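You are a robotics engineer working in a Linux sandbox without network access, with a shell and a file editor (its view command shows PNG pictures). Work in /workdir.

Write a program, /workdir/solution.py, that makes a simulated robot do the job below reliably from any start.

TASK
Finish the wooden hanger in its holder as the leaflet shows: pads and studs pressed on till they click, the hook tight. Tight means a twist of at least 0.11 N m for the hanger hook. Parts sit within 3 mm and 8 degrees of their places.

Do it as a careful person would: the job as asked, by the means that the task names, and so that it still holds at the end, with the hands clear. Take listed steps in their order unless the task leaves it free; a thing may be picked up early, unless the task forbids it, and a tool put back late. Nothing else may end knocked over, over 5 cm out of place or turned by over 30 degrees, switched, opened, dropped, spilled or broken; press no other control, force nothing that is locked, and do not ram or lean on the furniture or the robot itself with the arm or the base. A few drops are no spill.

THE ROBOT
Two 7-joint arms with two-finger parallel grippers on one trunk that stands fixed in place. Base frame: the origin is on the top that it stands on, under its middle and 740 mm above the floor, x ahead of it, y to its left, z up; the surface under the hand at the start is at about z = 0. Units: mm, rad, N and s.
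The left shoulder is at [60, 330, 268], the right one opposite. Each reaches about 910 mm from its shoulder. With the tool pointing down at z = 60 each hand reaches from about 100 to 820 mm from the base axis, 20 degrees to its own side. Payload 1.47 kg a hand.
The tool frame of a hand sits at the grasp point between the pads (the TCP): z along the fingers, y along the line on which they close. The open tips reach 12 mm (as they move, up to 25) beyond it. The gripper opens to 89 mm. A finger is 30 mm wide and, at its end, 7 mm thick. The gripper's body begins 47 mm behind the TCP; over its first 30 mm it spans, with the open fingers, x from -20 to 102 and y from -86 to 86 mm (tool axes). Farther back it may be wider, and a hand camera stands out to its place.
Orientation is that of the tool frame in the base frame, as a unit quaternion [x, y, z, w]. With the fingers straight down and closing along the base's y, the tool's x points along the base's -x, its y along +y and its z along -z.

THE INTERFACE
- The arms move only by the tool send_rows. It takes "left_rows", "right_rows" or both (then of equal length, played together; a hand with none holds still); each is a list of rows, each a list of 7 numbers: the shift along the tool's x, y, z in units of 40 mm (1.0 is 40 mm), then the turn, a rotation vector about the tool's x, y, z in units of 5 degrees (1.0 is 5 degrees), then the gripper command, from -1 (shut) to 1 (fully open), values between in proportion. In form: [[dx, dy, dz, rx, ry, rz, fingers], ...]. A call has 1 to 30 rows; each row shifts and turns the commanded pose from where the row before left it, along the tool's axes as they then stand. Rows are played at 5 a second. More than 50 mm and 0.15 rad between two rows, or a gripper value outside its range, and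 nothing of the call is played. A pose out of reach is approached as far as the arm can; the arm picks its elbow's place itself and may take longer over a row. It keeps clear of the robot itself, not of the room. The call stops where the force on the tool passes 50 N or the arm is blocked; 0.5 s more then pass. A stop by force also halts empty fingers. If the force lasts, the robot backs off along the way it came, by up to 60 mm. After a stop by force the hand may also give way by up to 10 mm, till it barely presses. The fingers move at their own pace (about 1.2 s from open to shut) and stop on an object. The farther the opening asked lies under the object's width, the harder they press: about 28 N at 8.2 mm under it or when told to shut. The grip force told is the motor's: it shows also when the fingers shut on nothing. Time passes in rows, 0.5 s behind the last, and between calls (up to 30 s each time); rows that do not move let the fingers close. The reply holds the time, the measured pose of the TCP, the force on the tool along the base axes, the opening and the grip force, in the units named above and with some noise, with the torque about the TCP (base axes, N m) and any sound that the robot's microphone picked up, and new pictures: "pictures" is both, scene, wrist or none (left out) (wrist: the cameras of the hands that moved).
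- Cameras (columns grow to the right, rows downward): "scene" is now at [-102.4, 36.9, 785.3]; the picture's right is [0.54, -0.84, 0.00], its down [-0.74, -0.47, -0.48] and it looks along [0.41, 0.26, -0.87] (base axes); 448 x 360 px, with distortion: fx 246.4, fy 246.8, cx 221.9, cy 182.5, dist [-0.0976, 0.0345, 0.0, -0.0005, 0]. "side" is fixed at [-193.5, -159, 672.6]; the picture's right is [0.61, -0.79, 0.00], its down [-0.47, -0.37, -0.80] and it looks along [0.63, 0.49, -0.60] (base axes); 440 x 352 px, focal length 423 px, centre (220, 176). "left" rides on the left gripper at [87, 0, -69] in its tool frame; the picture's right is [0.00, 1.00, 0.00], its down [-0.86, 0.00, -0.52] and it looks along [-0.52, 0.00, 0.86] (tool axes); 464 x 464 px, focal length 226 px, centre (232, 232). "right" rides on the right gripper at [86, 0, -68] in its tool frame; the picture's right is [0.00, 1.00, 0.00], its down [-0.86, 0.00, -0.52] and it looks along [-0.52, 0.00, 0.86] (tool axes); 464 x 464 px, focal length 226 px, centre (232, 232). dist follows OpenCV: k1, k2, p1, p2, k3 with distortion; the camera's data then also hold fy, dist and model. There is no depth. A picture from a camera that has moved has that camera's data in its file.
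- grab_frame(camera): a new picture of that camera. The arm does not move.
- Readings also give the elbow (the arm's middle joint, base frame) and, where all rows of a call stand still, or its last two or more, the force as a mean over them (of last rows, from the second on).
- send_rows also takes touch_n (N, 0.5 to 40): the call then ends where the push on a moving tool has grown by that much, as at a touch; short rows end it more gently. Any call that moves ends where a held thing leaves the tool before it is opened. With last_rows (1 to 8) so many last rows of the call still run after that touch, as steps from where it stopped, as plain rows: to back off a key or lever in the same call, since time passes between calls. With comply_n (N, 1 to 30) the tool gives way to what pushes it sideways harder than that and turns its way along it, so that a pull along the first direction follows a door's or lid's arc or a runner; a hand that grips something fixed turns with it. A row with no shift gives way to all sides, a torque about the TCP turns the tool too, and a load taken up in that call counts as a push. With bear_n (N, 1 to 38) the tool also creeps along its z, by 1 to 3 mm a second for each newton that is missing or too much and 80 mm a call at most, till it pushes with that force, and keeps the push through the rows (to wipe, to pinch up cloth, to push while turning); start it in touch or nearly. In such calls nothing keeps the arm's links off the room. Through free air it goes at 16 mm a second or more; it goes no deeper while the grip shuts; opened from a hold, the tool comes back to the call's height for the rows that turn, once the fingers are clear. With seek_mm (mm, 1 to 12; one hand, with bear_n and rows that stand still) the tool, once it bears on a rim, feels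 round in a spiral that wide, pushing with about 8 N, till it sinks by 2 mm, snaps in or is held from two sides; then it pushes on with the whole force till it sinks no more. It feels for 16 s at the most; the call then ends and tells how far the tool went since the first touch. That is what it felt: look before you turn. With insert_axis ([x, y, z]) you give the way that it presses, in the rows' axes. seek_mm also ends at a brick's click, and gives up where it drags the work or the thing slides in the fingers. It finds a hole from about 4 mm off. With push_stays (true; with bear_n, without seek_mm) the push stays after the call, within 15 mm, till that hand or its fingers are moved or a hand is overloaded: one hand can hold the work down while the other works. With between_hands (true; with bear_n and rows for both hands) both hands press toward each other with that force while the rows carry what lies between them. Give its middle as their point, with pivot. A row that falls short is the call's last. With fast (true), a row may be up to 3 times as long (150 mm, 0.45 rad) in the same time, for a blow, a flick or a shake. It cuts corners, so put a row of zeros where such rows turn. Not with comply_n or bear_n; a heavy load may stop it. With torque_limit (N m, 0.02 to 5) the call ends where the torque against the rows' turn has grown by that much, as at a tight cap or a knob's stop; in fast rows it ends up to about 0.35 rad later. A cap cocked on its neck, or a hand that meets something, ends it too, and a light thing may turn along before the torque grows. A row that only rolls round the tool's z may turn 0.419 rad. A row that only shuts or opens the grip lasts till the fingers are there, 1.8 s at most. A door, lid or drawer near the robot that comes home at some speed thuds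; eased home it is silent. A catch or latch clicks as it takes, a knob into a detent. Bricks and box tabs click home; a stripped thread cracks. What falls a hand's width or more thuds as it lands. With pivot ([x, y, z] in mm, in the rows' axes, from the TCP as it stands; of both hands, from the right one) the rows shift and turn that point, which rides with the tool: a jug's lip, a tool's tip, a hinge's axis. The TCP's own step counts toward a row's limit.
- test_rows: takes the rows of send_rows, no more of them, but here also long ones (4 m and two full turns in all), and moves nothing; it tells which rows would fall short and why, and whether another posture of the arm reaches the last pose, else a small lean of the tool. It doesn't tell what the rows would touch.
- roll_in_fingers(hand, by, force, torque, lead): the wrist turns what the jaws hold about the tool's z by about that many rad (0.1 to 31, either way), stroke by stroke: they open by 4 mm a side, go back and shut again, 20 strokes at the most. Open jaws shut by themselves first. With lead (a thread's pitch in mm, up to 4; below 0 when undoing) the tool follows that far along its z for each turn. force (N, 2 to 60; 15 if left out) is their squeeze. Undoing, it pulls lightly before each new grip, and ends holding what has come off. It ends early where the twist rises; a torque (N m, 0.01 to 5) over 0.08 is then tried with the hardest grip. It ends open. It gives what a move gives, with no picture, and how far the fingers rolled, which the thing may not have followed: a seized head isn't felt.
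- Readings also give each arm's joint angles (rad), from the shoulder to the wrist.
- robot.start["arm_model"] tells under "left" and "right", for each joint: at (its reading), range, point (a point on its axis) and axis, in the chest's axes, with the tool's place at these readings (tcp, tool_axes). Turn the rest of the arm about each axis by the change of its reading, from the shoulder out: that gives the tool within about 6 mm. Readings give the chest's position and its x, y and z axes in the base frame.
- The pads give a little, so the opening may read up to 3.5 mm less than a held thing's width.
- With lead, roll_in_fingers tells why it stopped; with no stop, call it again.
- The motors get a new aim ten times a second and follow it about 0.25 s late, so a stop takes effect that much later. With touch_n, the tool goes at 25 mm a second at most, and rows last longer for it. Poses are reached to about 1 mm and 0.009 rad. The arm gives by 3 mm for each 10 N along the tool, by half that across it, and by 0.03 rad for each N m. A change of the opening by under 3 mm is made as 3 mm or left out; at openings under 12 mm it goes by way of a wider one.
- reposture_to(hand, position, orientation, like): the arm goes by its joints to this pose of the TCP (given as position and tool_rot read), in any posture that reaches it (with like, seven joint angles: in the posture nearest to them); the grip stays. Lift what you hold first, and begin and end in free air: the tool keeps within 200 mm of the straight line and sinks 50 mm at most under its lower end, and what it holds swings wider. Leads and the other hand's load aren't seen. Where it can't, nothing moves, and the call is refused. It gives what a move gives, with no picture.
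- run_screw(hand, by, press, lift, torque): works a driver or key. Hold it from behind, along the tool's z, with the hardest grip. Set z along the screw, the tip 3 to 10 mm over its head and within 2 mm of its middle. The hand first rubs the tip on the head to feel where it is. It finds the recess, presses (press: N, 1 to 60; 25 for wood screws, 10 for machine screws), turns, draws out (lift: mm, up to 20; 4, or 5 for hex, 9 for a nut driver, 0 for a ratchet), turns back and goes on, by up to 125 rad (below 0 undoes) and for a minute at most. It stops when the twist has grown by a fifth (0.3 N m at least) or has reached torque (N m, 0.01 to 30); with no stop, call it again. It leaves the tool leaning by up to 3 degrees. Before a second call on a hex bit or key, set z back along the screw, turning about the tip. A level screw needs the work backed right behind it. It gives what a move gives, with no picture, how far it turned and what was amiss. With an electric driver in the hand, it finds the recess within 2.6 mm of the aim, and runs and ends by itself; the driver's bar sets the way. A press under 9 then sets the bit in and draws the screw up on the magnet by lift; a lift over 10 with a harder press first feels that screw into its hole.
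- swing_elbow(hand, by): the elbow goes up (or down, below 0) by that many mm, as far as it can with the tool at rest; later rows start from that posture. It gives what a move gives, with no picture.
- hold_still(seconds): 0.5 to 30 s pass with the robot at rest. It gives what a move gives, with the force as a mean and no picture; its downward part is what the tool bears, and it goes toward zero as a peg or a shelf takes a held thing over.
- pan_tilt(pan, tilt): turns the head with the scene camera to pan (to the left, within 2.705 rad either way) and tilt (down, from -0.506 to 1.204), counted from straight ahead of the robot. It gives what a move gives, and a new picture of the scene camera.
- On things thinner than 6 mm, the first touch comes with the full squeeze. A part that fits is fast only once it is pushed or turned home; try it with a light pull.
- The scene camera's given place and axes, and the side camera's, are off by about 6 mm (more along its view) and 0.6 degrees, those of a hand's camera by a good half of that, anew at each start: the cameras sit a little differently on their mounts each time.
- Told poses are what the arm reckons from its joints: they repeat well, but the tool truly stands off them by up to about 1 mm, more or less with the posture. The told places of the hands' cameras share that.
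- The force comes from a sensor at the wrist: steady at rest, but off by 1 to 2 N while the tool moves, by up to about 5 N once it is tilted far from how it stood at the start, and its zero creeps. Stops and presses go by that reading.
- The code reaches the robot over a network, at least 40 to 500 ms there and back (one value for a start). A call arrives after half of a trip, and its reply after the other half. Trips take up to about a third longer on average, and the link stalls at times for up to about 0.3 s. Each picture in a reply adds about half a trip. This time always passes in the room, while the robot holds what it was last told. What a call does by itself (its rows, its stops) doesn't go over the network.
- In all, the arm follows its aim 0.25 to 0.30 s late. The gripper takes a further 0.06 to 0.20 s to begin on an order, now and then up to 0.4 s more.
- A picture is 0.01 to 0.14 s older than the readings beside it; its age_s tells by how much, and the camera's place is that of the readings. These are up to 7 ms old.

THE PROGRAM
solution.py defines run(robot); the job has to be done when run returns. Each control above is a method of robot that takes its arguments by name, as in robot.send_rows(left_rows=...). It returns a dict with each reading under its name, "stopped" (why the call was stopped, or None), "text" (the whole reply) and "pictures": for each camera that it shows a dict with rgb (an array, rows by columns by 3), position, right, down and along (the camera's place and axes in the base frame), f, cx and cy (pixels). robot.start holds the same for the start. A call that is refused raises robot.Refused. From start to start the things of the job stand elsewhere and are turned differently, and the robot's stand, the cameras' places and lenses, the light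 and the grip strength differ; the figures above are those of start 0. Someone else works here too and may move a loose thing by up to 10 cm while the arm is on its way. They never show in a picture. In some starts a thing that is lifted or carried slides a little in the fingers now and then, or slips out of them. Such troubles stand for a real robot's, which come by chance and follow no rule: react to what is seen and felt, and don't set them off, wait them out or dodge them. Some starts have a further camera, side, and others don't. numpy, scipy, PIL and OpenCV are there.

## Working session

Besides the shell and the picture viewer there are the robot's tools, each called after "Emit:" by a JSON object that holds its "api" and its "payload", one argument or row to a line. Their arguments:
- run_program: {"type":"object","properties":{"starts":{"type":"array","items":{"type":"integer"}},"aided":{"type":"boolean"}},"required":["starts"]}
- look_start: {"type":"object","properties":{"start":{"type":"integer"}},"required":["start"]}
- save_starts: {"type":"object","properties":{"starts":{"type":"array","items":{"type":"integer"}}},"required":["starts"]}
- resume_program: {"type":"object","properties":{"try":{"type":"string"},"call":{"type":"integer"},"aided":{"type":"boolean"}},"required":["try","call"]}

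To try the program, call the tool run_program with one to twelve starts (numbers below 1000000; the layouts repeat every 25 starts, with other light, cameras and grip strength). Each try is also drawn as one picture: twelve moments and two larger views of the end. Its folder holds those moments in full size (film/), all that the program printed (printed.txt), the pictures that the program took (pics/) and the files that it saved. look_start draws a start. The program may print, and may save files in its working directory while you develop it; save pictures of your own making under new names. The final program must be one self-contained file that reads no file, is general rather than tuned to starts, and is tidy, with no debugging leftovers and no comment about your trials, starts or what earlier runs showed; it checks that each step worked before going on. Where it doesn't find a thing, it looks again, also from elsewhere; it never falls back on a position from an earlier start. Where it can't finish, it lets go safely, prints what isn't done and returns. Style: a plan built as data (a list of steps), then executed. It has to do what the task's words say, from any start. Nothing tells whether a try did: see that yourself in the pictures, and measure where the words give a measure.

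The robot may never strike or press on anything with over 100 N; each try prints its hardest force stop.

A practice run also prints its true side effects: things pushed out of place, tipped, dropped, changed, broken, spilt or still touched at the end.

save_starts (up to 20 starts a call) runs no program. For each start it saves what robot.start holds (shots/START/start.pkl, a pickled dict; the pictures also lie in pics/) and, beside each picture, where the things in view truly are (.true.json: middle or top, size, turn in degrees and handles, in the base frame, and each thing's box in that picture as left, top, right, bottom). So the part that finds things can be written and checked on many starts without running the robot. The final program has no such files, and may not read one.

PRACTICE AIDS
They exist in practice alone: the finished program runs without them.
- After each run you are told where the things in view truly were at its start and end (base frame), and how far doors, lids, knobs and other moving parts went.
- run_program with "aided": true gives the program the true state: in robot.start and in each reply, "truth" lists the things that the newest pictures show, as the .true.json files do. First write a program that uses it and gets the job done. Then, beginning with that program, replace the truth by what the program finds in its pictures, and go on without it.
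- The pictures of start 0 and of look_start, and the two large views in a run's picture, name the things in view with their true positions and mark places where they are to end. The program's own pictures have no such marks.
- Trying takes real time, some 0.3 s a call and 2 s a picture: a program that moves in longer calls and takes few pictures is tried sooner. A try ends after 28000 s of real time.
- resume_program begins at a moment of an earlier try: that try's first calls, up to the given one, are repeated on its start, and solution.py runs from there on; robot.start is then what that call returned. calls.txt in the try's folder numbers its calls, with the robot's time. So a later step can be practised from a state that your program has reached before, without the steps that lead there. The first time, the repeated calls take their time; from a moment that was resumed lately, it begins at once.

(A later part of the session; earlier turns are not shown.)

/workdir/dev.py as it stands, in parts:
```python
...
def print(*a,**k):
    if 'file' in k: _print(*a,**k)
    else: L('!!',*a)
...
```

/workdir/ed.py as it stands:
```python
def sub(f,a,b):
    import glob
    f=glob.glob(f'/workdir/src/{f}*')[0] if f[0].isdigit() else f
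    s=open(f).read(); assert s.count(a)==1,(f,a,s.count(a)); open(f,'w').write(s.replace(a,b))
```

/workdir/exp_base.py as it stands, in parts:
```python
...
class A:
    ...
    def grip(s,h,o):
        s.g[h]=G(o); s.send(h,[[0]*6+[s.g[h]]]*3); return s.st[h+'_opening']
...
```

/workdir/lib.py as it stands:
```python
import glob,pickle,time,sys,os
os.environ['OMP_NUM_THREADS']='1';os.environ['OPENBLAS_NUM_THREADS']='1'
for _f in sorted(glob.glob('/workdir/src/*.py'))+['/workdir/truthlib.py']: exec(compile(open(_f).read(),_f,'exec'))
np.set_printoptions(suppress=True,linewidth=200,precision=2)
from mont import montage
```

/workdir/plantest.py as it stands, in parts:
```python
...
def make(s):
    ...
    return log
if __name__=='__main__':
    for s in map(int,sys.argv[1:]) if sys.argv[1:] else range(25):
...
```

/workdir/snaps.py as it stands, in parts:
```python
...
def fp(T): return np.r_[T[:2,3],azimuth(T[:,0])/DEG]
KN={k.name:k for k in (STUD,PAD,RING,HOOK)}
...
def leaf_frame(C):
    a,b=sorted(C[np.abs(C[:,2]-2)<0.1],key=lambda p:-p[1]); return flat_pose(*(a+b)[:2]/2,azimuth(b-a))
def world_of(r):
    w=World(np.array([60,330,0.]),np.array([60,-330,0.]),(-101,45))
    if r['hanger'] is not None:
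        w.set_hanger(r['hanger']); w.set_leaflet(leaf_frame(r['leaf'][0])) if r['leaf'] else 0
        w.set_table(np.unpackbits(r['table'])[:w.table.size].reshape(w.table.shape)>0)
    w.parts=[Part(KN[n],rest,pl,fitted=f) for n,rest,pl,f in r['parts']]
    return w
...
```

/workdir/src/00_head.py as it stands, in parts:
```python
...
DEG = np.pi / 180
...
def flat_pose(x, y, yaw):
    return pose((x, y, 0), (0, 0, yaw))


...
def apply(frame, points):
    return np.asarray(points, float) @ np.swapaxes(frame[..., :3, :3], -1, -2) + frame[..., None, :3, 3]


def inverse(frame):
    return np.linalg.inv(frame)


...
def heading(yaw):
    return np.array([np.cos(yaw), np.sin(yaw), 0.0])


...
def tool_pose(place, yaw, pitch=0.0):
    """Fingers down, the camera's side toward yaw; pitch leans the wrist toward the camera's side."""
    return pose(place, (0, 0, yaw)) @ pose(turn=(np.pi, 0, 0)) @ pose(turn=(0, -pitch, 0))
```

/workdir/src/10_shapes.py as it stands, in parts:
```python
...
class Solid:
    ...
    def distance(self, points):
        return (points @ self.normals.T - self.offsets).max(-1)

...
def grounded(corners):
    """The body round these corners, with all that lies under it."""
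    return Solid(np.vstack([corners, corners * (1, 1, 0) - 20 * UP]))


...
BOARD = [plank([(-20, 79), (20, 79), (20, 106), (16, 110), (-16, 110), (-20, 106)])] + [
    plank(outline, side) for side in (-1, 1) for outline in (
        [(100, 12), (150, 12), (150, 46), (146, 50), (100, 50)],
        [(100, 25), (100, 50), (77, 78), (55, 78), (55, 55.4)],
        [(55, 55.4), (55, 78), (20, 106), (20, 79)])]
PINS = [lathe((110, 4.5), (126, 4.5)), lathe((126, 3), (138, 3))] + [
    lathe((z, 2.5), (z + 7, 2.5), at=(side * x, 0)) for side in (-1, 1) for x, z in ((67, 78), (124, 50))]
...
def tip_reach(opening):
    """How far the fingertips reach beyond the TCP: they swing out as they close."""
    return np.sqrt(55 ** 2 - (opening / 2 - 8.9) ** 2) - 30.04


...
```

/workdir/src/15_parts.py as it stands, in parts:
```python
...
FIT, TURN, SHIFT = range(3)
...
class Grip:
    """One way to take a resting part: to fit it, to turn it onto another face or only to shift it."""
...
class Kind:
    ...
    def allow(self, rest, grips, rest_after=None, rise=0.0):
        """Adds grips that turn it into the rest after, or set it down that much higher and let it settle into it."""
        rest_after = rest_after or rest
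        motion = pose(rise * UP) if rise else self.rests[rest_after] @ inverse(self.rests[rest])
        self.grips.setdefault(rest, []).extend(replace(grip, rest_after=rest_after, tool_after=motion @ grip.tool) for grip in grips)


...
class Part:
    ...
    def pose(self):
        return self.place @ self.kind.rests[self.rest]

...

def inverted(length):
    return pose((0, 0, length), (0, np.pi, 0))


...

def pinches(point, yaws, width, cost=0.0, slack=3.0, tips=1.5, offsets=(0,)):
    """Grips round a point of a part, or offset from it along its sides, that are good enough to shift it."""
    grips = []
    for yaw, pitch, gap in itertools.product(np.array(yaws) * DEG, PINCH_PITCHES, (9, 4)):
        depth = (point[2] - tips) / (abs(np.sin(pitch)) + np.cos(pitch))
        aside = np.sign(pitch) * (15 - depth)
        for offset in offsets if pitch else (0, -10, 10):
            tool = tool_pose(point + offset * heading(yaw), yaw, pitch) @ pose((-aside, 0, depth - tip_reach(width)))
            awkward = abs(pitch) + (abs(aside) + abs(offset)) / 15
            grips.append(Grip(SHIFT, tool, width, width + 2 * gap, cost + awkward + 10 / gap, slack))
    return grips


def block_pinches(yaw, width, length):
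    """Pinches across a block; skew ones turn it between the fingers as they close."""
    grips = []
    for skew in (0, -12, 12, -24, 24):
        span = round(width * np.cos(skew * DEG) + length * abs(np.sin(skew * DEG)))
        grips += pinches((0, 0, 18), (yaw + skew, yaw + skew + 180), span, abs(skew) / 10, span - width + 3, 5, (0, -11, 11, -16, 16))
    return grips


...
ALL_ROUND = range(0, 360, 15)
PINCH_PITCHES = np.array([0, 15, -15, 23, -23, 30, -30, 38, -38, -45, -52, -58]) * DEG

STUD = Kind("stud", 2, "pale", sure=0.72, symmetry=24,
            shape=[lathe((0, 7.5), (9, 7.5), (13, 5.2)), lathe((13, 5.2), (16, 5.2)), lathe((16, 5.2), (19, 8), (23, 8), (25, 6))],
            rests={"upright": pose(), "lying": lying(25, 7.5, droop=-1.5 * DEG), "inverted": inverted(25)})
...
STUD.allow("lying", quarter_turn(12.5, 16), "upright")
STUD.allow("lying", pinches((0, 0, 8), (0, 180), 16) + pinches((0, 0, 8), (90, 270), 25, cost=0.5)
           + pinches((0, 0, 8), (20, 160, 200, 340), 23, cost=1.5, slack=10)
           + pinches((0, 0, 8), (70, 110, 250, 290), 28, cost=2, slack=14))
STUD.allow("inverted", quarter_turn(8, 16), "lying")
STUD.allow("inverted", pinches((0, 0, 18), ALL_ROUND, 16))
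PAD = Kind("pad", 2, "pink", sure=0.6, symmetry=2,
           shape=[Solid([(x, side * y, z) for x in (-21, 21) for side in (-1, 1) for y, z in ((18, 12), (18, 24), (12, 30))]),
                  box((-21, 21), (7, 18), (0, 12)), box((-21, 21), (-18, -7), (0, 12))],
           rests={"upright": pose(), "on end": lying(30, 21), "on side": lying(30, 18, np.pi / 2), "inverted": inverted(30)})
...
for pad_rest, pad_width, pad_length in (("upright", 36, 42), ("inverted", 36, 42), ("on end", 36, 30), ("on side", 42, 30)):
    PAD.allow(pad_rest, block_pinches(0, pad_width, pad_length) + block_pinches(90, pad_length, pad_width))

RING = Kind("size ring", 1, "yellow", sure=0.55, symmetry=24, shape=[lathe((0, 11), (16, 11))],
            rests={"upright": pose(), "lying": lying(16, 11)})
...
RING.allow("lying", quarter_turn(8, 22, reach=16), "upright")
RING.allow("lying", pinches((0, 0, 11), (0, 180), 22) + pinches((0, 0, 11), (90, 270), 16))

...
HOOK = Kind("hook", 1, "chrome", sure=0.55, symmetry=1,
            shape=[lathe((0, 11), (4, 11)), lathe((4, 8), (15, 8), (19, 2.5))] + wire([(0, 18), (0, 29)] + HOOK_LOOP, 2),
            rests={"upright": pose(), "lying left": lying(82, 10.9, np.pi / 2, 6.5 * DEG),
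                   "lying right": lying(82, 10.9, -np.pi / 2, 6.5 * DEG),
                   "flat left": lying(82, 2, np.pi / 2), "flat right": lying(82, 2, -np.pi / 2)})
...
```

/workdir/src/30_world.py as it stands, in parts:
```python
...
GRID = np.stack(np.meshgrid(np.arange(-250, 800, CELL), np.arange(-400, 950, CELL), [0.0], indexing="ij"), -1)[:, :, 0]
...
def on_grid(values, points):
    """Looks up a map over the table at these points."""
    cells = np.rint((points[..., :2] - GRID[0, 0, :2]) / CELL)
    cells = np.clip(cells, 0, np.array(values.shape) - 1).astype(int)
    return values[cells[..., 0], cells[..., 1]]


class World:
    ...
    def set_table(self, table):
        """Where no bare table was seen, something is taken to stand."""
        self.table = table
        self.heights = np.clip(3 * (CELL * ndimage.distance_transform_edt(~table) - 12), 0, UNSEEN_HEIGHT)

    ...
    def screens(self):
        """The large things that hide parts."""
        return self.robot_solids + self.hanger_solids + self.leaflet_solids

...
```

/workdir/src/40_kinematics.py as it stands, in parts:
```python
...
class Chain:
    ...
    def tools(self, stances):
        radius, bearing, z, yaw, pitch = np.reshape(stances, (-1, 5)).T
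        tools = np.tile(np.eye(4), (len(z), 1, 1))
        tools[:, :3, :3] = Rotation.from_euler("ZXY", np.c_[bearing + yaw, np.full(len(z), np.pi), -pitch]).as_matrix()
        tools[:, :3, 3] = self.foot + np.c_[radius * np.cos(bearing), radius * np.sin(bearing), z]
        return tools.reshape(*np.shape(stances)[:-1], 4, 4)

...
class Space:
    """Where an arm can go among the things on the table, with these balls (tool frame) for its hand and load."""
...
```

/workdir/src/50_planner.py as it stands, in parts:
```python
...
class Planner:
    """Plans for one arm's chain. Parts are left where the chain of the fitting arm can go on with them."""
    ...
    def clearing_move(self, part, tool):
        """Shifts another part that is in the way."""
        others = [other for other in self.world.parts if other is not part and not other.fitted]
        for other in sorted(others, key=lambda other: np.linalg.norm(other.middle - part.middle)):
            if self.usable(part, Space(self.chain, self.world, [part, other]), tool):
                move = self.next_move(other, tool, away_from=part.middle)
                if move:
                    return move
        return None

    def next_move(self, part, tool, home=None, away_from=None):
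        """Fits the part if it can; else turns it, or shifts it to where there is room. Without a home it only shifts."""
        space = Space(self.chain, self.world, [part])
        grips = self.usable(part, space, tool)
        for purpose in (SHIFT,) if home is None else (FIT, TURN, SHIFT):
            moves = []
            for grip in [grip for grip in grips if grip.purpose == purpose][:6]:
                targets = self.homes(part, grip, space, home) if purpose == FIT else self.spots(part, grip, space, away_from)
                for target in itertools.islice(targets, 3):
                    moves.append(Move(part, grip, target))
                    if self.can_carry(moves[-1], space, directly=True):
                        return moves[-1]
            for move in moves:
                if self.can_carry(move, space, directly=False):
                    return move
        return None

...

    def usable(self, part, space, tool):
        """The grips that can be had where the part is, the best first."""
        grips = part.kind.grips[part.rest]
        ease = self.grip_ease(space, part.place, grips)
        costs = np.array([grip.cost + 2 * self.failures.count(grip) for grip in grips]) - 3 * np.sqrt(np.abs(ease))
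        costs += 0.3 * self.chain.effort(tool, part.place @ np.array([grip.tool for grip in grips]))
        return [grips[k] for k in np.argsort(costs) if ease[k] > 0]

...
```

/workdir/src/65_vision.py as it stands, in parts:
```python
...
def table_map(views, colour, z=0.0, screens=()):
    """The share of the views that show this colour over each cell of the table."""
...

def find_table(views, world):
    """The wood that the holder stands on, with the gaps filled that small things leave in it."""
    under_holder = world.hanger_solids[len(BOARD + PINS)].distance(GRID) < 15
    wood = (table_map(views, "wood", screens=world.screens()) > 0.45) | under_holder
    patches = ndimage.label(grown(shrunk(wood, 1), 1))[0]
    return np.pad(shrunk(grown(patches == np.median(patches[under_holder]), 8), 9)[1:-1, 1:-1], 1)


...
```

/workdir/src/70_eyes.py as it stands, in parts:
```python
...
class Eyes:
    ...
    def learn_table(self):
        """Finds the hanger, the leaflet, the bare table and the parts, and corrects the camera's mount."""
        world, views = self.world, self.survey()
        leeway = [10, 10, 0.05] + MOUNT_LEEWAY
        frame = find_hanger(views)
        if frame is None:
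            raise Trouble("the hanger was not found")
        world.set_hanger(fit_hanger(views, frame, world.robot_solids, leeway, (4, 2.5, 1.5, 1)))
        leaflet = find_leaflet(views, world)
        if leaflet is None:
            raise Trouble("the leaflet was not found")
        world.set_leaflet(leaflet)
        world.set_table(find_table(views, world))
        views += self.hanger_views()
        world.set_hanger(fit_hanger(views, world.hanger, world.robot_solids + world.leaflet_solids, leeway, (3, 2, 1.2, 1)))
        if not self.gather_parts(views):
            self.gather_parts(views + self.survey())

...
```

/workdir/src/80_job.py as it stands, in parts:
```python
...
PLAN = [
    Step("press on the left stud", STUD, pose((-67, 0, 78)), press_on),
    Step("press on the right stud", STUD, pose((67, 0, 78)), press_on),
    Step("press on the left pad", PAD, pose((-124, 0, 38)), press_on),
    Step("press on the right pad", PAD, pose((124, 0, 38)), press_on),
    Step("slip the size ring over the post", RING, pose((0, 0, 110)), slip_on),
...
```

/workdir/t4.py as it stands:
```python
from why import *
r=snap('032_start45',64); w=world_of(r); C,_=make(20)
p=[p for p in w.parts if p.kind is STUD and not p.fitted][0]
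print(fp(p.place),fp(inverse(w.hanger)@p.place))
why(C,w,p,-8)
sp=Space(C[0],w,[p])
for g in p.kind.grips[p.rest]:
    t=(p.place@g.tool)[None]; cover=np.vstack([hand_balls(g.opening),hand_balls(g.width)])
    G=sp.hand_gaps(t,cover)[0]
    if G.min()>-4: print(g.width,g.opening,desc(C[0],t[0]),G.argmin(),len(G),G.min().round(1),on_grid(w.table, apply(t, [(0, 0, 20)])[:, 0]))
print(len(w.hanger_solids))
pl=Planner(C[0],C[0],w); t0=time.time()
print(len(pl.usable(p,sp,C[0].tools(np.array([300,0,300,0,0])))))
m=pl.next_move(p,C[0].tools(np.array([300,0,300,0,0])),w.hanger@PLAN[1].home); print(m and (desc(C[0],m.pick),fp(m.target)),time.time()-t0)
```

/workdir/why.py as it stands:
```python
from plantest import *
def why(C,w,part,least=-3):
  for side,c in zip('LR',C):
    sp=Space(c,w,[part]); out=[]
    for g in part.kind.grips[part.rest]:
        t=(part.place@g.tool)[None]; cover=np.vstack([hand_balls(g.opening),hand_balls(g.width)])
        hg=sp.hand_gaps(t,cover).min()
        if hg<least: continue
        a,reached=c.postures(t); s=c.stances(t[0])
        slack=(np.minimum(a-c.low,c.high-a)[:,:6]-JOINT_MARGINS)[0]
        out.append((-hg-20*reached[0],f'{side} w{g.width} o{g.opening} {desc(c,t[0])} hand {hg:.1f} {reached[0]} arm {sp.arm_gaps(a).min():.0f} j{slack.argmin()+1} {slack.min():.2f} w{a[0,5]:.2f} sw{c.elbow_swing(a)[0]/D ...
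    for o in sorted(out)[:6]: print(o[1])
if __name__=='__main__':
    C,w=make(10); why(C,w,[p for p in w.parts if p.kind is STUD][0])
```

```bash
cd /workdir && cat > mc2.py <<'E'
from plantest import *
RESTS={STUD:['lying'],RING:['lying','upright'],PAD:['upright','inverted','on end','on side'],HOOK:['lying left','lying right']}
_c={}
def setup(s,k):
    import copy
    if s not in _c: _c[s]=make(s)
    C,w0=_c[s]; w=copy.copy(w0); w.parts=[replace(p,stops=[]) for p in w0.parts]
    for step in PLAN[:k]:
        p=[p for p in w.parts if p.kind is step.kind and not p.fitted][0]; p.fitted=True; p.rest='upright'; p.place=w.hanger@step.home
    step=PLAN[k]; p=[p for p in w.parts if p.kind is step.kind and not p.fitted][0]
    return C,w,step,p
def test(C,w,step,p):
    c=C[0]; pl,hp=Planner(c,c,w),Planner(C[1],c,w); tool=c.tools(np.array([300,0,300,0,0])); ht=C[1].tools(np.array([300,-.35,330,1.9,0]))
    return pl.next_move(p,tool,w.hanger@step.home) or pl.clearing_move(p,tool) or hp.next_move(p,ht)
def tell(s,k,C,w,p,hit):
    L=leaf_frame(w.leaflet_solids[0].corners)
    print(s,k,p.kind.name,p.rest,hit,fp(p.place).round(),'hanger',fp(inverse(w.hanger)@p.place).round(),'leaf',fp(inverse(L)@p.place).round(),'r',round(np.linalg.norm(p.middle-C[0].foot)),flush=True)
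if __name__=='__main__':
  if sys.argv[1]=='again':
    bad=sum([pickle.load(open(f'/tmp/bad2_{a}.pkl','rb')) for a in sys.argv[2:]],[]); n=0
    for i,(s,k,rest,place,hit) in enumerate(bad):
        C,w,step,p=setup(s,k); p.rest,p.place=rest,place
        if not test(C,w,step,p): n+=1; print(i,end=': '); tell(s,k,C,w,p,hit)
    print(n,'of',len(bad))
  else:
    rng=np.random.default_rng(int(sys.argv[1])); bad=[]; t0=time.time(); N={}
    while time.time()-t0<float(sys.argv[2]):
        s=int(rng.integers(25)); k=int(rng.integers(6)); C,w,step,p=setup(s,k); p0=p.place[:3,3].copy(); home=(w.hanger@step.home)[:3,3]*(1,1,0)
        groups={'holder':w.hanger_solids,'leaf':w.leaflet_solids,'robot':w.robot_solids,'part':[grounded(q.corners) for q in w.parts if q is not p]}
        def hits(): return next((n for n,g in groups.items() if min(o.distance(p.corners).min() for o in g)<0.3),None)
        for rep in range(3):
            p.rest=rng.choice(RESTS[p.kind]); yaw=rng.uniform(0,7); u=np.clip(rng.uniform(-0.3,1.3),0,1)
            while 1:
                a=p0+u*(home-p0)+rng.normal(0,45,3); p.place=flat_pose(*a[:2],yaw)
                if not hits(): break
            d=rng.normal(0,50,3); hit=None
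            for t in np.linspace(0,1,60):
                old=p.place; p.place=flat_pose(*(a+t*d)[:2],yaw); hit=hits()
                if hit: p.place=old; break
            if not on_grid(w.table,p.middle): hit=str(hit)+'-off'
            N[hit]=N.get(hit,0)+1
            if not test(C,w,step,p): tell(s,k,C,w,p,hit); bad.append((s,k,p.rest,p.place,hit))
    print(N,len(bad)); pickle.dump(bad,open(f'/tmp/bad2_{sys.argv[1]}.pkl','wb'))
E
(python3 mc2.py 1 500 > p1.txt &) ; python3 mc2.py 2 500 > p2.txt; sleep 20; cat p1.txt p2.txt
```

```text
8 4 size ring lying leaf-off [ 495.  220. -129.] hanger [-10.  71. -25.] leaf [-40. -11. -37.] r 449
19 1 stud lying None-off [296. 667. -60.] hanger [-240. -108.   31.] leaf [-280. -253.   39.] r 411
19 1 stud lying leaf-off [ 484.  311. -117.] hanger [113.  88. -26.] leaf [ 41.  -9. -18.] r 425
1 0 stud lying holder [478. 309.  10.] hanger [-76.  49. 108.] leaf [-75. -41. 106.] r 419
1 0 stud lying leaf-off [487.  96.  87.] hanger [ 133.   90. -174.] leaf [ 135.   -7. -176.] r 487
5 4 size ring lying holder [361. 244. 144.] hanger [  40.  -47. -112.] leaf [  16. -133. -116.] r 313
10 4 size ring upright None [142. 336.  91.] hanger [  71. -125.  167.] leaf [  48. -239.  166.] r 83
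10 4 size ring lying None-off [-30. 608. 148.] hanger [-236. -223. -136.] leaf [-261. -333. -137.] r 292
17 0 stud lying None [142. 324.  29.] hanger [  13. -190.  107.] leaf [ -42. -310.  110.] r 83
4 4 size ring lying holder [381. 423.  44.] hanger [-25. -49. 138.] leaf [ -50. -170.  140.] r 334
17 5 hook lying right None-off [ 234.  614. -152.] hanger [-252.  -42.  -74.] leaf [-314. -176.  -71.] r 333
18 5 hook lying right None-off [203. 625. 103.] hanger [-292. -201. -165.] leaf [-386. -297. -164.] r 328
19 1 stud lying holder [347. 294.  52.] hanger [132. -49. 143.] leaf [  80. -142.  151.] r 289
20 0 stud lying holder [ 323.  487. -144.] hanger [-116.  -49.  -51.] leaf [-126. -177.  -52.] r 307
8 1 stud lying robot [141. 324. -35.] hanger [ -24. -298.   69.] leaf [-130. -369.   57.] r 82
10 5 hook lying right None [ 67. 444. -30.] hanger [ -53. -171.   45.] leaf [ -77. -283.   44.] r 115
5 2 pad on end None-off [426. 565. -68.] hanger [-287.  -64.   36.] leaf [-312. -128.   32.] r 435
20 0 stud lying leaf [484. 385. 129.] hanger [ -22.  117. -138.] leaf [ -29.  -12. -139.] r 427
5 1 stud lying None-off [304. 558.  -2.] hanger [-250. -180.  102.] leaf [-283. -246.   98.] r 334
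21 4 size ring lying None [ 403.  383. -176.] hanger [-50.  55. -90.] leaf [-60. -42. -82.] r 347
6 4 size ring lying holder [372. 433.  18.] hanger [ 68. -47. 110.] leaf [  32. -124.  120.] r 328
6 4 size ring lying holder [369. 378.  22.] hanger [124. -48. 113.] leaf [  87. -115.  124.] r 313
20 2 pad upright None-off [252. 623. 111.] hanger [-248. -128. -156.] leaf [-259. -253. -157.] r 350
2 1 stud lying leaf [497. 176. 107.] hanger [  98.   85. -149.] leaf [   8.  -11. -147.] r 464
10 0 stud lying holder [180. 487.  61.] hanger [-66. -50. 136.] leaf [ -88. -162.  136.] r 198
23 4 size ring lying leaf [ 477.  354. -156.] hanger [-11.  88. -63.] leaf [-138.  -11.  -59.] r 418
19 0 stud lying holder [351. 423. 105.] hanger [   4.  -47. -164.] leaf [ -48. -158. -156.] r 306
9 1 stud lying holder [307. 367. -77.] hanger [ 38. -45.  10.] leaf [  44. -120.   11.] r 250
2 2 pad on side None-off [ 618.  546. -149.] hanger [-290.  115.  -45.] leaf [-382.    5.  -43.] r 599
21 4 size ring lying holder [304. 359.  -8.] hanger [-33. -46.  79.] leaf [ -29. -139.   87.] r 246
10 1 stud lying None [188. 413.  20.] hanger [  7. -61.  96.] leaf [ -15. -174.   95.] r 153
19 4 size ring lying None [ 510.  483. -103.] hanger [-60. 110. -12.] leaf [-133.  -12.   -4.] r 475
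4 0 stud lying holder [382. 436. -52.] hanger [-39. -49.  42.] leaf [ -64. -170.   44.] r 339
5 1 stud lying holder [347. 201. -58.] hanger [ 85. -50.  46.] leaf [  60. -140.   42.] r 314
2 0 stud lying holder [497. 324.  12.] hanger [-46.  49. 116.] leaf [-135.  -52.  118.] r 437
20 4 size ring lying holder [ 405.  541. -142.] hanger [-174.   30.  -49.] leaf [-182.  -97.  -50.] r 404
20 4 size ring lying leaf [491. 512.  17.] hanger [-150.  117.  110.] leaf [-157.  -10.  109.] r 468
23 4 size ring lying holder [342. 376.  29.] hanger [-24. -49. 122.] leaf [-143. -148.  126.] r 286
10 1 stud lying part [ 174.  375. -121.] hanger [ 41. -84. -45.] leaf [  18. -198.  -46.] r 123
13 2 pad on side None-off [365. 615. -18.] hanger [-279.  -71.   75.] leaf [-295. -181.   77.] r 418
18 4 size ring lying holder [348. 339. 162.] hanger [ -11.  -46. -106.] leaf [-108. -137. -105.] r 288
15 4 size ring lying holder [305. 293. 157.] hanger [  54.  -48. -120.] leaf [  72. -160. -117.] r 248
17 5 hook lying left holder [250. 455.  97.] hanger [-94. -59. 175.] leaf [-155. -184.  178.] r 228
22 1 stud lying leaf-off [ 464.  281. -111.] hanger [ 83.  76. -18.] leaf [ 20.  -8. -13.] r 407
15 1 stud lying leaf-off [445. 468.  78.] hanger [-104.  111.  161.] leaf [-94.  -9. 164.] r 409
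18 1 stud lying robot [102. 261. -40.] hanger [  75. -290.   52.] leaf [ -18. -379.   53.] r 81
18 1 stud lying robot [ 104.  263. -100.] hanger [  73. -288.   -8.] leaf [ -19. -378.   -7.] r 81
22 1 stud lying leaf-off [468. 333. 130.] hanger [  31.   77. -137.] leaf [ -32.  -12. -132.] r 408
20 4 size ring lying holder [322. 437.  13.] hanger [-66. -47. 106.] leaf [ -75. -175.  105.] r 283
2 4 size ring lying None-off [240. 678. -50.] hanger [-329. -284.   53.] leaf [-406. -395.   55.] r 392
2 4 size ring lying None [377. 262. -76.] hanger [ 43. -52.  28.] leaf [ -43. -150.   30.] r 325
19 1 stud lying leaf-off [493. 364. -86.] hanger [60. 96.  5.] leaf [-12.  -9.  13.] r 435
20 4 size ring lying None-off [382. 763. 123.] hanger [-394.   -5. -144.] leaf [-403. -128. -145.] r 539
20 4 size ring lying holder [ 317.  375. -124.] hanger [ -3. -49. -31.] leaf [ -13. -179.  -32.] r 261
10 0 stud lying holder [ 183.  486. -107.] hanger [-65. -48. -31.] leaf [ -87. -160.  -32.] r 199
10 0 stud lying part [ 187.  399. -110.] hanger [ 21. -65. -34.] leaf [  -1. -179.  -35.] r 145
7 0 stud lying holder [508. 232.  92.] hanger [  17.   46. -165.] leaf [ -83.  -52. -155.] r 459
15 4 size ring lying holder [293. 384.  77.] hanger [-38. -49. 160.] leaf [ -20. -166.  163.] r 239
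10 1 stud lying holder [197. 428.  12.] hanger [ -5. -49.  87.] leaf [ -27. -162.   87.] r 169
10 1 stud lying holder [204. 409. -97.] hanger [ 16. -47. -21.] leaf [  -6. -160.  -22.] r 164
16 4 size ring lying holder [458. 252.  66.] hanger [ 84.  49. 158.] leaf [ 69. -66. 162.] r 406
10 5 hook lying left None [112. 417. -28.] hanger [ -15. -134.   47.] leaf [ -39. -246.   47.] r 102
10 5 hook lying left None-off [ 45. 637.  37.] hanger [-245. -144.  112.] leaf [-269. -253.  111.] r 307
22 4 size ring lying holder [350. 437. 165.] hanger [ -67.  -46. -102.] leaf [-118. -143.  -97.] r 310
7 5 hook lying right None-off [392. 562. 143.] hanger [-281. -138. -115.] leaf [-345. -285. -105.] r 406
5 1 stud lying holder [444. 197. -94.] hanger [65. 45. 11.] leaf [ 47. -43.   7.] r 407
15 1 stud lying None [441. 415.  36.] hanger [-51. 102. 119.] leaf [-41. -16. 122.] r 391
19 5 hook lying left None [145. 279.  75.] hanger [ 152. -251.  167.] leaf [ 128. -339.  175.] r 100
11 4 size ring lying holder [429. 333.  29.] hanger [-92. -49. 130.] leaf [-181. -168.  134.] r 369
2 0 stud lying holder [501. 349. -73.] hanger [-72.  48.  30.] leaf [-161.  -54.   32.] r 442
2 0 stud lying holder [ 384.  281. -159.] hanger [ 22. -50. -55.] leaf [ -64. -148.  -53.] r 328
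19 0 stud lying holder [350. 416. -61.] hanger [ 10. -48.  31.] leaf [ -41. -159.   39.] r 303
8 5 hook lying right None-off [431. 507. 117.] hanger [-273.  -61. -139.] leaf [-325.  -85. -151.] r 412
18 2 pad inverted None-off [425. 582.  25.] hanger [-256.   23.  117.] leaf [-354.  -72.  118.] r 444
16 0 stud lying holder [459. 339. -69.] hanger [-3. 47. 22.] leaf [-17. -73.  26.] r 399
2 1 stud lying holder [ 385.  281. -148.] hanger [ 22. -49. -44.] leaf [ -63. -147.  -42.] r 329
16 4 size ring lying holder [365. 279. 169.] hanger [  58.  -45. -100.] leaf [  51. -161.  -96.] r 309
10 1 stud lying holder [293. 436. -60.] hanger [12. 46. 15.] leaf [ -9. -67.  14.] r 256
18 4 size ring upright holder [442. 359.  20.] hanger [-34.  47. 112.] leaf [-132.  -45.  113.] r 383
6 2 pad on end None-off [ 406.  805. -111.] hanger [-304.  -22.  -20.] leaf [-339. -165.  -10.] r 588
7 0 stud lying leaf-off [585. 309.  98.] hanger [ -74.  104. -160.] leaf [-183.  -11. -150.] r 525
5 2 pad upright None-off [ 534.  527. -165.] hanger [-277.   50.  -61.] leaf [-294.  -15.  -65.] r 513
{None: 500, 'leaf-off': 8, 'holder': 159, 'None-off': 19, 'part': 43, 'leaf': 15, 'robot': 9} 82
17 4 size ring lying None [431. 377. 140.] hanger [  19.  103. -142.] leaf [ -51.  -16. -139.] r 374
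5 4 size ring upright leaf-off [478. 205.  98.] hanger [  49.   76. -157.] leaf [  33.  -12. -161.] r 436
15 4 size ring upright None [151. 345.  69.] hanger [ -15. -195.  153.] leaf [  10. -310.  156.] r 93
13 1 stud lying holder [ 367.  201. -141.] hanger [133. -49. -48.] leaf [ 116. -144.  -46.] r 333
13 1 stud lying None [136. 264.  85.] hanger [  82. -283.  178.] leaf [  73. -380. -180.] r 101
0 4 size ring lying holder [376. 103. -51.] hanger [102. -48.  53.] leaf [ 107. -119.   60.] r 389
7 1 stud lying leaf-off [504. 119.  22.] hanger [129.  65. 124.] leaf [ 23. -13. 134.] r 492
21 4 size ring lying holder [400. 325. -30.] hanger [ 7. 48. 56.] leaf [ -2. -41.  64.] r 340
23 1 stud lying None [446. 347. 138.] hanger [  -2.   57. -129.] leaf [-128.  -41. -125.] r 387
23 1 stud lying holder [431. 241.  41.] hanger [104.  49. 134.] leaf [-21. -42. 138.] r 381
15 5 hook lying right None [ 254.  386. -165.] hanger [-44. -88. -81.] leaf [ -24. -205.  -78.] r 202
17 5 hook lying right None-off [384. 636.   0.] hanger [-243.  110.   79.] leaf [-313.  -23.   82.] r 446
2 0 stud lying holder [483. 271.  37.] hanger [  9.  49. 141.] leaf [-81. -50. 143.] r 427
14 1 stud lying holder [ 498.  361. -127.] hanger [ 20.  48. -27.] leaf [-30. -47. -29.] r 439
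9 5 hook lying right holder [272. 394.  15.] hanger [  8. -78. 102.] leaf [  15. -153.  103.] r 222
20 5 hook lying left leaf [453. 362. -21.] hanger [ 2. 87. 72.] leaf [ -5. -43.  71.] r 394
24 0 stud lying holder [318. 485. -77.] hanger [  7. -46.  10.] leaf [ -53. -145.   15.] r 301
0 2 pad on end None-off [ 406.  467. -161.] hanger [-259. -108.  -57.] leaf [-243. -222.  -50.] r 372
15 1 stud lying holder [390. 411.  21.] hanger [-53.  50. 104.] leaf [-40. -68. 107.] r 339
15 1 stud lying leaf-off [ 451.  368. -105.] hanger [ -3. 106. -22.] leaf [  7. -10. -19.] r 393
10 2 pad inverted None-off [122. 691. -47.] hanger [-278.  -55.   28.] leaf [-301. -163.   27.] r 367
3 1 stud lying leaf-off [578. 271. -19.] hanger [-34. 107.  83.] leaf [-85. -14.  86.] r 522
2 4 size ring lying None [516. 297.   1.] hanger [-24.  74. 105.] leaf [-114.  -26.  107.] r 457
9 0 stud lying leaf [412. 405. -14.] hanger [ 6. 62. 73.] leaf [  9. -14.  74.] r 359
10 4 size ring upright holder [178. 510.  18.] hanger [-89. -46.  93.] leaf [-111. -158.   93.] r 215
10 4 size ring lying holder [ 288.  455. -154.] hanger [ -8.  46. -79.] leaf [-29. -67. -80.] r 260
19 0 stud lying holder [351. 512. -44.] hanger [-86. -50.  47.] leaf [-136. -174.   55.] r 343
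6 2 pad upright None-off [417. 777. 140.] hanger [-277.  -11. -129.] leaf [-313. -149. -119.] r 572
17 5 hook lying right None-off [ 307.  638. -175.] hanger [-261.   35.  -97.] leaf [-327.  -99.  -94.] r 395
17 5 hook lying right None-off [220. 664.  89.] hanger [-304.  -45.  167.] leaf [-366. -181.  170.] r 371
17 0 stud lying leaf [432. 390. -27.] hanger [  7. 106.  51.] leaf [-63. -14.  54.] r 377
1 4 size ring lying holder [368. 227.  15.] hanger [ 21. -48. 114.] leaf [  19. -141.  112.] r 324
14 1 stud lying holder [490. 324.  99.] hanger [  58.   47. -161.] leaf [   8.  -49. -163.] r 430
17 5 hook lying left holder [229. 468.  45.] hanger [-110.  -76.  124.] leaf [-170. -202.  127.] r 219
14 0 stud lying leaf-off [552. 468.  73.] hanger [-95.  83. 173.] leaf [-144.   -8.  171.] r 511
2 4 size ring lying None [515. 262. 155.] hanger [  10.   81. -101.] leaf [-80. -18. -99.] r 460
11 4 size ring lying holder [504. 199. 119.] hanger [  25.   49. -141.] leaf [ -71.  -62. -137.] r 462
12 1 stud lying leaf [443. 251. 169.] hanger [ 19.  83. -93.] leaf [-105.  -13.  -95.] r 391
10 1 stud lying part [153. 358. -36.] hanger [  52. -109.   39.] leaf [  29. -223.   38.] r 98
10 5 hook lying left leaf [337. 420. -42.] hanger [39. 85. 33.] leaf [ 18. -29.  32.] r 291
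10 5 hook lying right None [ 151.  464. -152.] hanger [-51. -85. -77.] leaf [ -74. -197.  -78.] r 162
21 4 size ring upright leaf [431. 352. -74.] hanger [-17.  81.  12.] leaf [-31. -11.  20.] r 372
21 4 size ring lying holder [307. 284.  21.] hanger [ 42. -47. 107.] leaf [  46. -130.  115.] r 252
10 0 stud lying holder [202. 401.   5.] hanger [ 22. -51.  80.] leaf [  -0. -164.   79.] r 159
10 0 stud lying robot [ 140.  311. -158.] hanger [  95. -133.  -83.] leaf [  71. -248.  -84.] r 83
20 0 stud lying None [ 476.  374. -173.] hanger [-12. 110. -80.] leaf [-19. -20. -81.] r 418
14 0 stud lying part [409. 471.   4.] hanger [-73. -58. 104.] leaf [-126. -150.  102.] r 376
6 0 stud lying None-off [284. 805.  32.] hanger [-301. -144.  124.] leaf [-314. -285.  134.] r 525
19 1 stud lying holder [348. 430.  24.] hanger [ -4. -50. 115.] leaf [ -55. -163.  123.] r 305
23 4 size ring upright holder [435. 347. 176.] hanger [ -1.  46. -91.] leaf [-126.  -52.  -87.] r 375
16 5 hook lying right leaf [492. 290.  40.] hanger [ 45.  82. 131.] leaf [ 29. -35. 135.] r 434
18 0 stud lying None [342. 323. -63.] hanger [  6. -51.  29.] leaf [ -91. -142.   30.] r 283
11 4 size ring lying holder [430. 328.  11.] hanger [-87. -47. 112.] leaf [-176. -166.  116.] r 370
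11 4 size ring lying holder [ 421.  290. -134.] hanger [-48. -49. -34.] leaf [-137. -165.  -30.] r 363
8 2 pad on end None-off [ 484.  465. -159.] hanger [-245.    1.  -55.] leaf [-284.  -31.  -67.] r 446
18 1 stud lying leaf [471. 329.  31.] hanger [ -4.  77. 123.] leaf [-103.  -14.  124.] r 412
21 0 stud lying leaf [ 431.  343. -122.] hanger [ -9.  81. -36.] leaf [-22. -10. -28.] r 372
10 0 stud lying holder [280. 497. 145.] hanger [ -51.   49. -140.] leaf [ -72.  -63. -141.] r 277
20 0 stud lying holder [316. 359. 129.] hanger [  12.  -49. -138.] leaf [   2. -179. -139.] r 258
8 1 stud lying holder [468. 205.  27.] hanger [ 11.  49. 131.] leaf [-23. -37. 119.] r 427
8 1 stud lying holder [366. 176.  72.] hanger [ 64. -44. 176.] leaf [   9. -139.  164.] r 342
8 4 size ring lying holder [362. 177. -42.] hanger [ 64. -48.  62.] leaf [   8. -143.   50.] r 339
0 3 pad on side None-off [154. 520.  28.] hanger [-249. -365.  132.] leaf [-203. -475.  139.] r 213
24 0 stud lying leaf [450. 495.  43.] hanger [  3.  86. 131.] leaf [-69. -13. 136.] r 424
24 0 stud lying holder [411. 520.  49.] hanger [-23.  49. 137.] leaf [-92. -53. 142.] r 399
0 4 size ring upright holder [ 472.   94. -111.] hanger [87. 47. -7.] leaf [ 80. -26.  -0.] r 475
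15 0 stud lying robot [141. 334.   8.] hanger [  -6. -206.   91.] leaf [  20. -321.   94.] r 81
23 0 stud lying holder [436. 381. -95.] hanger [-36.  45.  -1.] leaf [-160.  -56.    3.] r 379
13 0 stud lying holder [376. 331.  99.] hanger [   3.  -46. -169.] leaf [ -14. -145. -167.] r 317
13 0 stud lying None-off [516. 377. 111.] hanger [ -49.   91. -156.] leaf [ -71.  -10. -154.] r 458
13 0 stud lying None-off [417. 605.  54.] hanger [-272.  -18.  146.] leaf [-290. -128.  148.] r 451
16 2 pad upright None-off [420. 605.  -9.] hanger [-268.    3.   83.] leaf [-279. -136.   87.] r 453
17 1 stud lying holder [379. 373. 176.] hanger [  13.   51. -106.] leaf [ -54.  -69. -103.] r 322
10 1 stud lying part [ 161.  371. -150.] hanger [ 41. -97. -74.] leaf [  18. -211.  -75.] r 110
10 1 stud lying leaf [365. 397. -80.] hanger [ 67. 106.  -5.] leaf [48. -8. -5.] r 312
10 1 stud lying None [196. 380. 127.] hanger [  42.  -61. -158.] leaf [  19. -175. -159.] r 145
22 4 size ring lying holder [440. 393. 164.] hanger [ -27.   46. -103.] leaf [-87. -48. -98.] r 385
12 4 size ring lying holder [316. 289.  39.] hanger [ -1. -49. 137.] leaf [-129. -144.  135.] r 259
0 4 size ring upright leaf [ 536.  225. -124.] hanger [-56.  78. -20.] leaf [-64. -13. -13.] r 488
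11 4 size ring upright holder [517. 282. 131.] hanger [ -59.   47. -128.] leaf [-154.  -70. -124.] r 459
11 4 size ring lying None-off [494. 497.  69.] hanger [-266.  -16.  170.] leaf [-356. -147.  174.] r 465
14 0 stud lying part [414. 475. -92.] hanger [-77. -54.   7.] leaf [-131. -145.    6.] r 383
4 1 stud lying holder [467. 299. -87.] hanger [92. 45.  7.] leaf [ 64. -72.   9.] r 408
13 4 size ring lying holder [475. 386. 125.] hanger [ -56.   49. -142.] leaf [ -77.  -52. -140.] r 419
15 1 stud lying leaf [449. 332.   3.] hanger [ 32. 100.  87.] leaf [ 42. -14.  90.] r 389
16 2 pad on side None-off [328. 605. -59.] hanger [-266.  -89.   32.] leaf [-270. -227.   36.] r 384
10 4 size ring lying part [102. 574.  66.] hanger [-170. -104.  142.] leaf [-193. -214.  141.] r 248
{'part': 61, None: 526, 'holder': 139, 'leaf-off': 6, 'leaf': 28, 'robot': 11, 'None-off': 15} 87
```

```bash
cd /workdir && cp -r src src_bak_032 && cat > e.py <<'E'
from ed import sub
sub('15','''def pinches(point, yaws, width, cost=0.0, slack=3.0, tips=1.5, offsets=(0,)):
    """Grips round a point of a part, or offset from it along its sides, that are good enough to shift it."""
    grips = []
    for yaw, pitch, gap in itertools.product(np.array(yaws) * DEG, PINCH_PITCHES, (9, 4)):
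        depth = (point[2] - tips) / (abs(np.sin(pitch)) + np.cos(pitch))
        aside = np.sign(pitch) * (15 - depth)
        for offset in offsets if pitch else (0, -10, 10):
            tool = tool_pose(point + offset * heading(yaw), yaw, pitch) @ pose((-aside, 0, depth - tip_reach(width)))
            awkward = abs(pitch) + (abs(aside) + abs(offset)) / 15
            grips.append(Grip(SHIFT, tool, width, width + 2 * gap, cost + awkward + 10 / gap, slack))
    return grips


def block_pinches(yaw, width, length):
    """Pinches across a block; skew ones turn it between the fingers as they close."""
    grips = []
    for skew in (0, -12, 12, -24, 24):
        span = round(width * np.cos(skew * DEG) + length * abs(np.sin(skew * DEG)))
        grips += pinches((0, 0, 18), (yaw + skew, yaw + skew + 180), span, abs(skew) / 10, span - width + 3, 5, (0, -11, 11, -16, 16))
    return grips
''','''def pinches(point, yaws, width, cost=0.0, slack=3.0, tips=1.5, overlap=1.0):
    """Grips that are good enough to shift a part: the fingers overlap a point of it by so much or more."""
    grips = []
    for pitch, offset in itertools.product(PINCH_PITCHES, PINCH_OFFSETS):
        depth = (point[2] - tips) / (abs(np.sin(pitch)) + np.cos(pitch))
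        tool = tool_pose((offset, 0, 0), 0, pitch) @ pose((np.sign(pitch) * (depth - 15), 0, depth - tip_reach(width)))
        aside, _, ahead = inverse(tool)[:3, 3]
        margin = min(15 - abs(aside), tip_reach(width) - ahead) - overlap
        if margin >= 0:
            awkward = cost + abs(pitch) + abs(aside) / 15 + 1 / (0.5 + margin)
            grips += [Grip(SHIFT, pose(point, (0, 0, yaw * DEG)) @ tool, width, width + 2 * gap, awkward + 10 / gap, slack)
                      for yaw in yaws for gap in (9, 4)]
    return grips


def block_pinches(height, width, length, **fit):
    """Pinches across and along a block; skew ones turn it between the fingers as they close."""
    grips = []
    for yaw in np.linspace(0, 90, 9):
        span, skew = round(width * np.cos(yaw * DEG) + length * np.sin(yaw * DEG)), min(yaw, 90 - yaw)
        yaws = sorted({yaw, 180 - yaw, 180 + yaw, -yaw % 360})
        grips += pinches((0, 0, height), yaws, span, skew / 10, 3 + (span - min(width, length) if skew else 0), **fit)
    return grips
''')
sub('15','''PINCH_PITCHES = np.array([0, 15, -15, 23, -23, 30, -30, 38, -38, -45, -52, -58]) * DEG
''','''PINCH_PITCHES = np.array([0, 8, -8, 15, -15, 23, -23, 30, -30, 38, -38, -45, -52, -58]) * DEG
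PINCH_OFFSETS = (0, 5, -5, 11, -11, 13.5, -13.5, 16, -16, 20, -20)
''')
sub('15','''STUD.allow("lying", pinches((0, 0, 8), (0, 180), 16) + pinches((0, 0, 8), (90, 270), 25, cost=0.5)
           + pinches((0, 0, 8), (20, 160, 200, 340), 23, cost=1.5, slack=10)
           + pinches((0, 0, 8), (70, 110, 250, 290), 28, cost=2, slack=14))
''','''STUD.allow("lying", block_pinches(8, 16, 25))
''')
sub('15','block_pinches(0, pad_width, pad_length) + block_pinches(90, pad_length, pad_width))','block_pinches(18, pad_width, pad_length, tips=5, overlap=-5))')
sub('15','pinches((0, 0, 11), (0, 180), 22) + pinches((0, 0, 11), (90, 270), 16))','block_pinches(11, 22, 16))')
sub('50','''            if self.usable(part, Space(self.chain, self.world, [part, other]), tool):
''','''            if self.usable(part, Space(self.chain, self.world, [part, other]), tool, FIT, TURN, SHIFT):
''')
sub('50','''        grips = self.usable(part, space, tool)
''','')
sub('50','for grip in [grip for grip in grips if grip.purpose == purpose][:6]:','for grip in self.usable(part, space, tool, purpose)[:6]:')
sub('50','''    def usable(self, part, space, tool):
        """The grips that can be had where the part is, the best first."""
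        grips = part.kind.grips[part.rest]
''','''    def usable(self, part, space, tool, *purposes):
        """The grips for these purposes that can be had where the part is, the best first."""
        grips = [grip for grip in part.kind.grips[part.rest] if grip.purpose in purposes]
        if not grips:
            return []
''')
sub('65','''    """The wood that the holder stands on, with the gaps filled that small things leave in it."""
    under_holder = world.hanger_solids[len(BOARD + PINS)].distance(GRID) < 15
    wood = (table_map(views, "wood", screens=world.screens()) > 0.45) | under_holder
''','''    """The wood that the holder and the leaflet stand on, with the gaps filled that small things leave in it."""
    under_holder = world.hanger_solids[len(BOARD + PINS)].distance(GRID) < 15
    under_leaflet = (np.abs(apply(inverse(leaflet), GRID)[..., :2]) < (200, 20)).all(2)
    wood = (table_map(views, "wood", screens=world.screens()) > 0.45) | under_holder | under_leaflet
''')
sub('65','def find_table(views, world):','def find_table(views, world, leaflet):')
sub('70','find_table(views, world)','find_table(views, world, leaflet)')
sub('snaps.py','''        w.set_table(np.unpackbits(r['table'])[:w.table.size].reshape(w.table.shape)>0)
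''','''        w.set_table((np.unpackbits(r['table'])[:w.table.size].reshape(w.table.shape)>0)|(bool(r['leaf']) and (np.abs(apply(inverse(leaf_frame(r['leaf'][0])), GRID)[..., :2]) < (195, 15)).all(2)))
''')
E
python3 e.py && time python3 -c "
from snaps import *
for k in KN.values(): print(k.name,{r:len(g) for r,g in k.grips.items()})" && python3 t4.py | tail -3 && ( python3 mc2.py again 1 > p1.txt & python3 mc2.py again 2 > p2.txt; wait; cat p1.txt p2.txt | grep -v None-off)
```

```text
stud {'upright': 3024, 'lying': 3074, 'inverted': 4898}
pad {'upright': 9092, 'on end': 9090, 'on side': 9090, 'inverted': 9090}
size ring {'upright': 3360, 'lying': 4418}
hook {'upright': 432, 'lying left': 290, 'flat left': 12, 'lying right': 290, 'flat right': 12}
16
0
('r424y156p-8', array([380., 160., 105.])) 1.2115039825439453
0: 8 4 size ring lying leaf-off [ 495.  220. -129.] hanger [-10.  71. -25.] leaf [-40. -11. -37.] r 449
6: 10 4 size ring upright None [142. 336.  91.] hanger [  71. -125.  167.] leaf [  48. -239.  166.] r 83
8: 17 0 stud lying None [142. 324.  29.] hanger [  13. -190.  107.] leaf [ -42. -310.  110.] r 83
14: 8 1 stud lying robot [141. 324. -35.] hanger [ -24. -298.   69.] leaf [-130. -369.   57.] r 82
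15: 10 5 hook lying right None [ 67. 444. -30.] hanger [ -53. -171.   45.] leaf [ -77. -283.   44.] r 115
17: 20 0 stud lying leaf [484. 385. 129.] hanger [ -22.  117. -138.] leaf [ -29.  -12. -139.] r 427
30: 10 1 stud lying None [188. 413.  20.] hanger [  7. -61.  96.] leaf [ -15. -174.   95.] r 153
42: 17 5 hook lying left holder [250. 455.  97.] hanger [-94. -59. 175.] leaf [-155. -184.  178.] r 228
45: 18 1 stud lying robot [102. 261. -40.] hanger [  75. -290.   52.] leaf [ -18. -379.   53.] r 81
46: 18 1 stud lying robot [ 104.  263. -100.] hanger [  73. -288.   -8.] leaf [ -19. -378.   -7.] r 81
47: 22 1 stud lying leaf-off [468. 333. 130.] hanger [  31.   77. -137.] leaf [ -32.  -12. -132.] r 408
51: 19 1 stud lying leaf-off [493. 364. -86.] hanger [60. 96.  5.] leaf [-12.  -9.  13.] r 435
55: 10 0 stud lying part [ 187.  399. -110.] hanger [ 21. -65. -34.] leaf [  -1. -179.  -35.] r 145
58: 10 1 stud lying holder [197. 428.  12.] hanger [ -5. -49.  87.] leaf [ -27. -162.   87.] r 169
59: 10 1 stud lying holder [204. 409. -97.] hanger [ 16. -47. -21.] leaf [  -6. -160.  -22.] r 164
61: 10 5 hook lying left None [112. 417. -28.] hanger [ -15. -134.   47.] leaf [ -39. -246.   47.] r 102
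67: 19 5 hook lying left None [145. 279.  75.] hanger [ 152. -251.  167.] leaf [ 128. -339.  175.] r 100
74: 16 0 stud lying holder [459. 339. -69.] hanger [-3. 47. 22.] leaf [-17. -73.  26.] r 399
77: 10 1 stud lying holder [293. 436. -60.] hanger [12. 46. 15.] leaf [ -9. -67.  14.] r 256
78: 18 4 size ring upright holder [442. 359.  20.] hanger [-34.  47. 112.] leaf [-132.  -45.  113.] r 383
34 of 82
12: 2 0 stud lying holder [483. 271.  37.] hanger [  9.  49. 141.] leaf [-81. -50. 143.] r 427
14: 9 5 hook lying right holder [272. 394.  15.] hanger [  8. -78. 102.] leaf [  15. -153.  103.] r 222
19: 15 1 stud lying leaf-off [ 451.  368. -105.] hanger [ -3. 106. -22.] leaf [  7. -10. -19.] r 393
23: 9 0 stud lying leaf [412. 405. -14.] hanger [ 6. 62. 73.] leaf [  9. -14.  74.] r 359
33: 17 5 hook lying left holder [229. 468.  45.] hanger [-110.  -76.  124.] leaf [-170. -202.  127.] r 219
38: 10 1 stud lying part [153. 358. -36.] hanger [  52. -109.   39.] leaf [  29. -223.   38.] r 98
39: 10 5 hook lying left leaf [337. 420. -42.] hanger [39. 85. 33.] leaf [ 18. -29.  32.] r 291
40: 10 5 hook lying right None [ 151.  464. -152.] hanger [-51. -85. -77.] leaf [ -74. -197.  -78.] r 162
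43: 10 0 stud lying holder [202. 401.   5.] hanger [ 22. -51.  80.] leaf [  -0. -164.   79.] r 159
44: 10 0 stud lying robot [ 140.  311. -158.] hanger [  95. -133.  -83.] leaf [  71. -248.  -84.] r 83
49: 23 4 size ring upright holder [435. 347. 176.] hanger [ -1.  46. -91.] leaf [-126.  -52.  -87.] r 375
50: 16 5 hook lying right leaf [492. 290.  40.] hanger [ 45.  82. 131.] leaf [ 29. -35. 135.] r 434
63: 24 0 stud lying leaf [450. 495.  43.] hanger [  3.  86. 131.] leaf [-69. -13. 136.] r 424
65: 0 4 size ring upright holder [ 472.   94. -111.] hanger [87. 47. -7.] leaf [ 80. -26.  -0.] r 475
66: 15 0 stud lying robot [141. 334.   8.] hanger [  -6. -206.   91.] leaf [  20. -321.   94.] r 81
74: 10 1 stud lying leaf [365. 397. -80.] hanger [ 67. 106.  -5.] leaf [48. -8. -5.] r 312
81: 14 0 stud lying part [414. 475. -92.] hanger [-77. -54.   7.] leaf [-131. -145.    6.] r 383
82: 4 1 stud lying holder [467. 299. -87.] hanger [92. 45.  7.] leaf [ 64. -72.   9.] r 408
30 of 87
real	0m1.498s
user	0m1.400s
sys	0m0.057s
```

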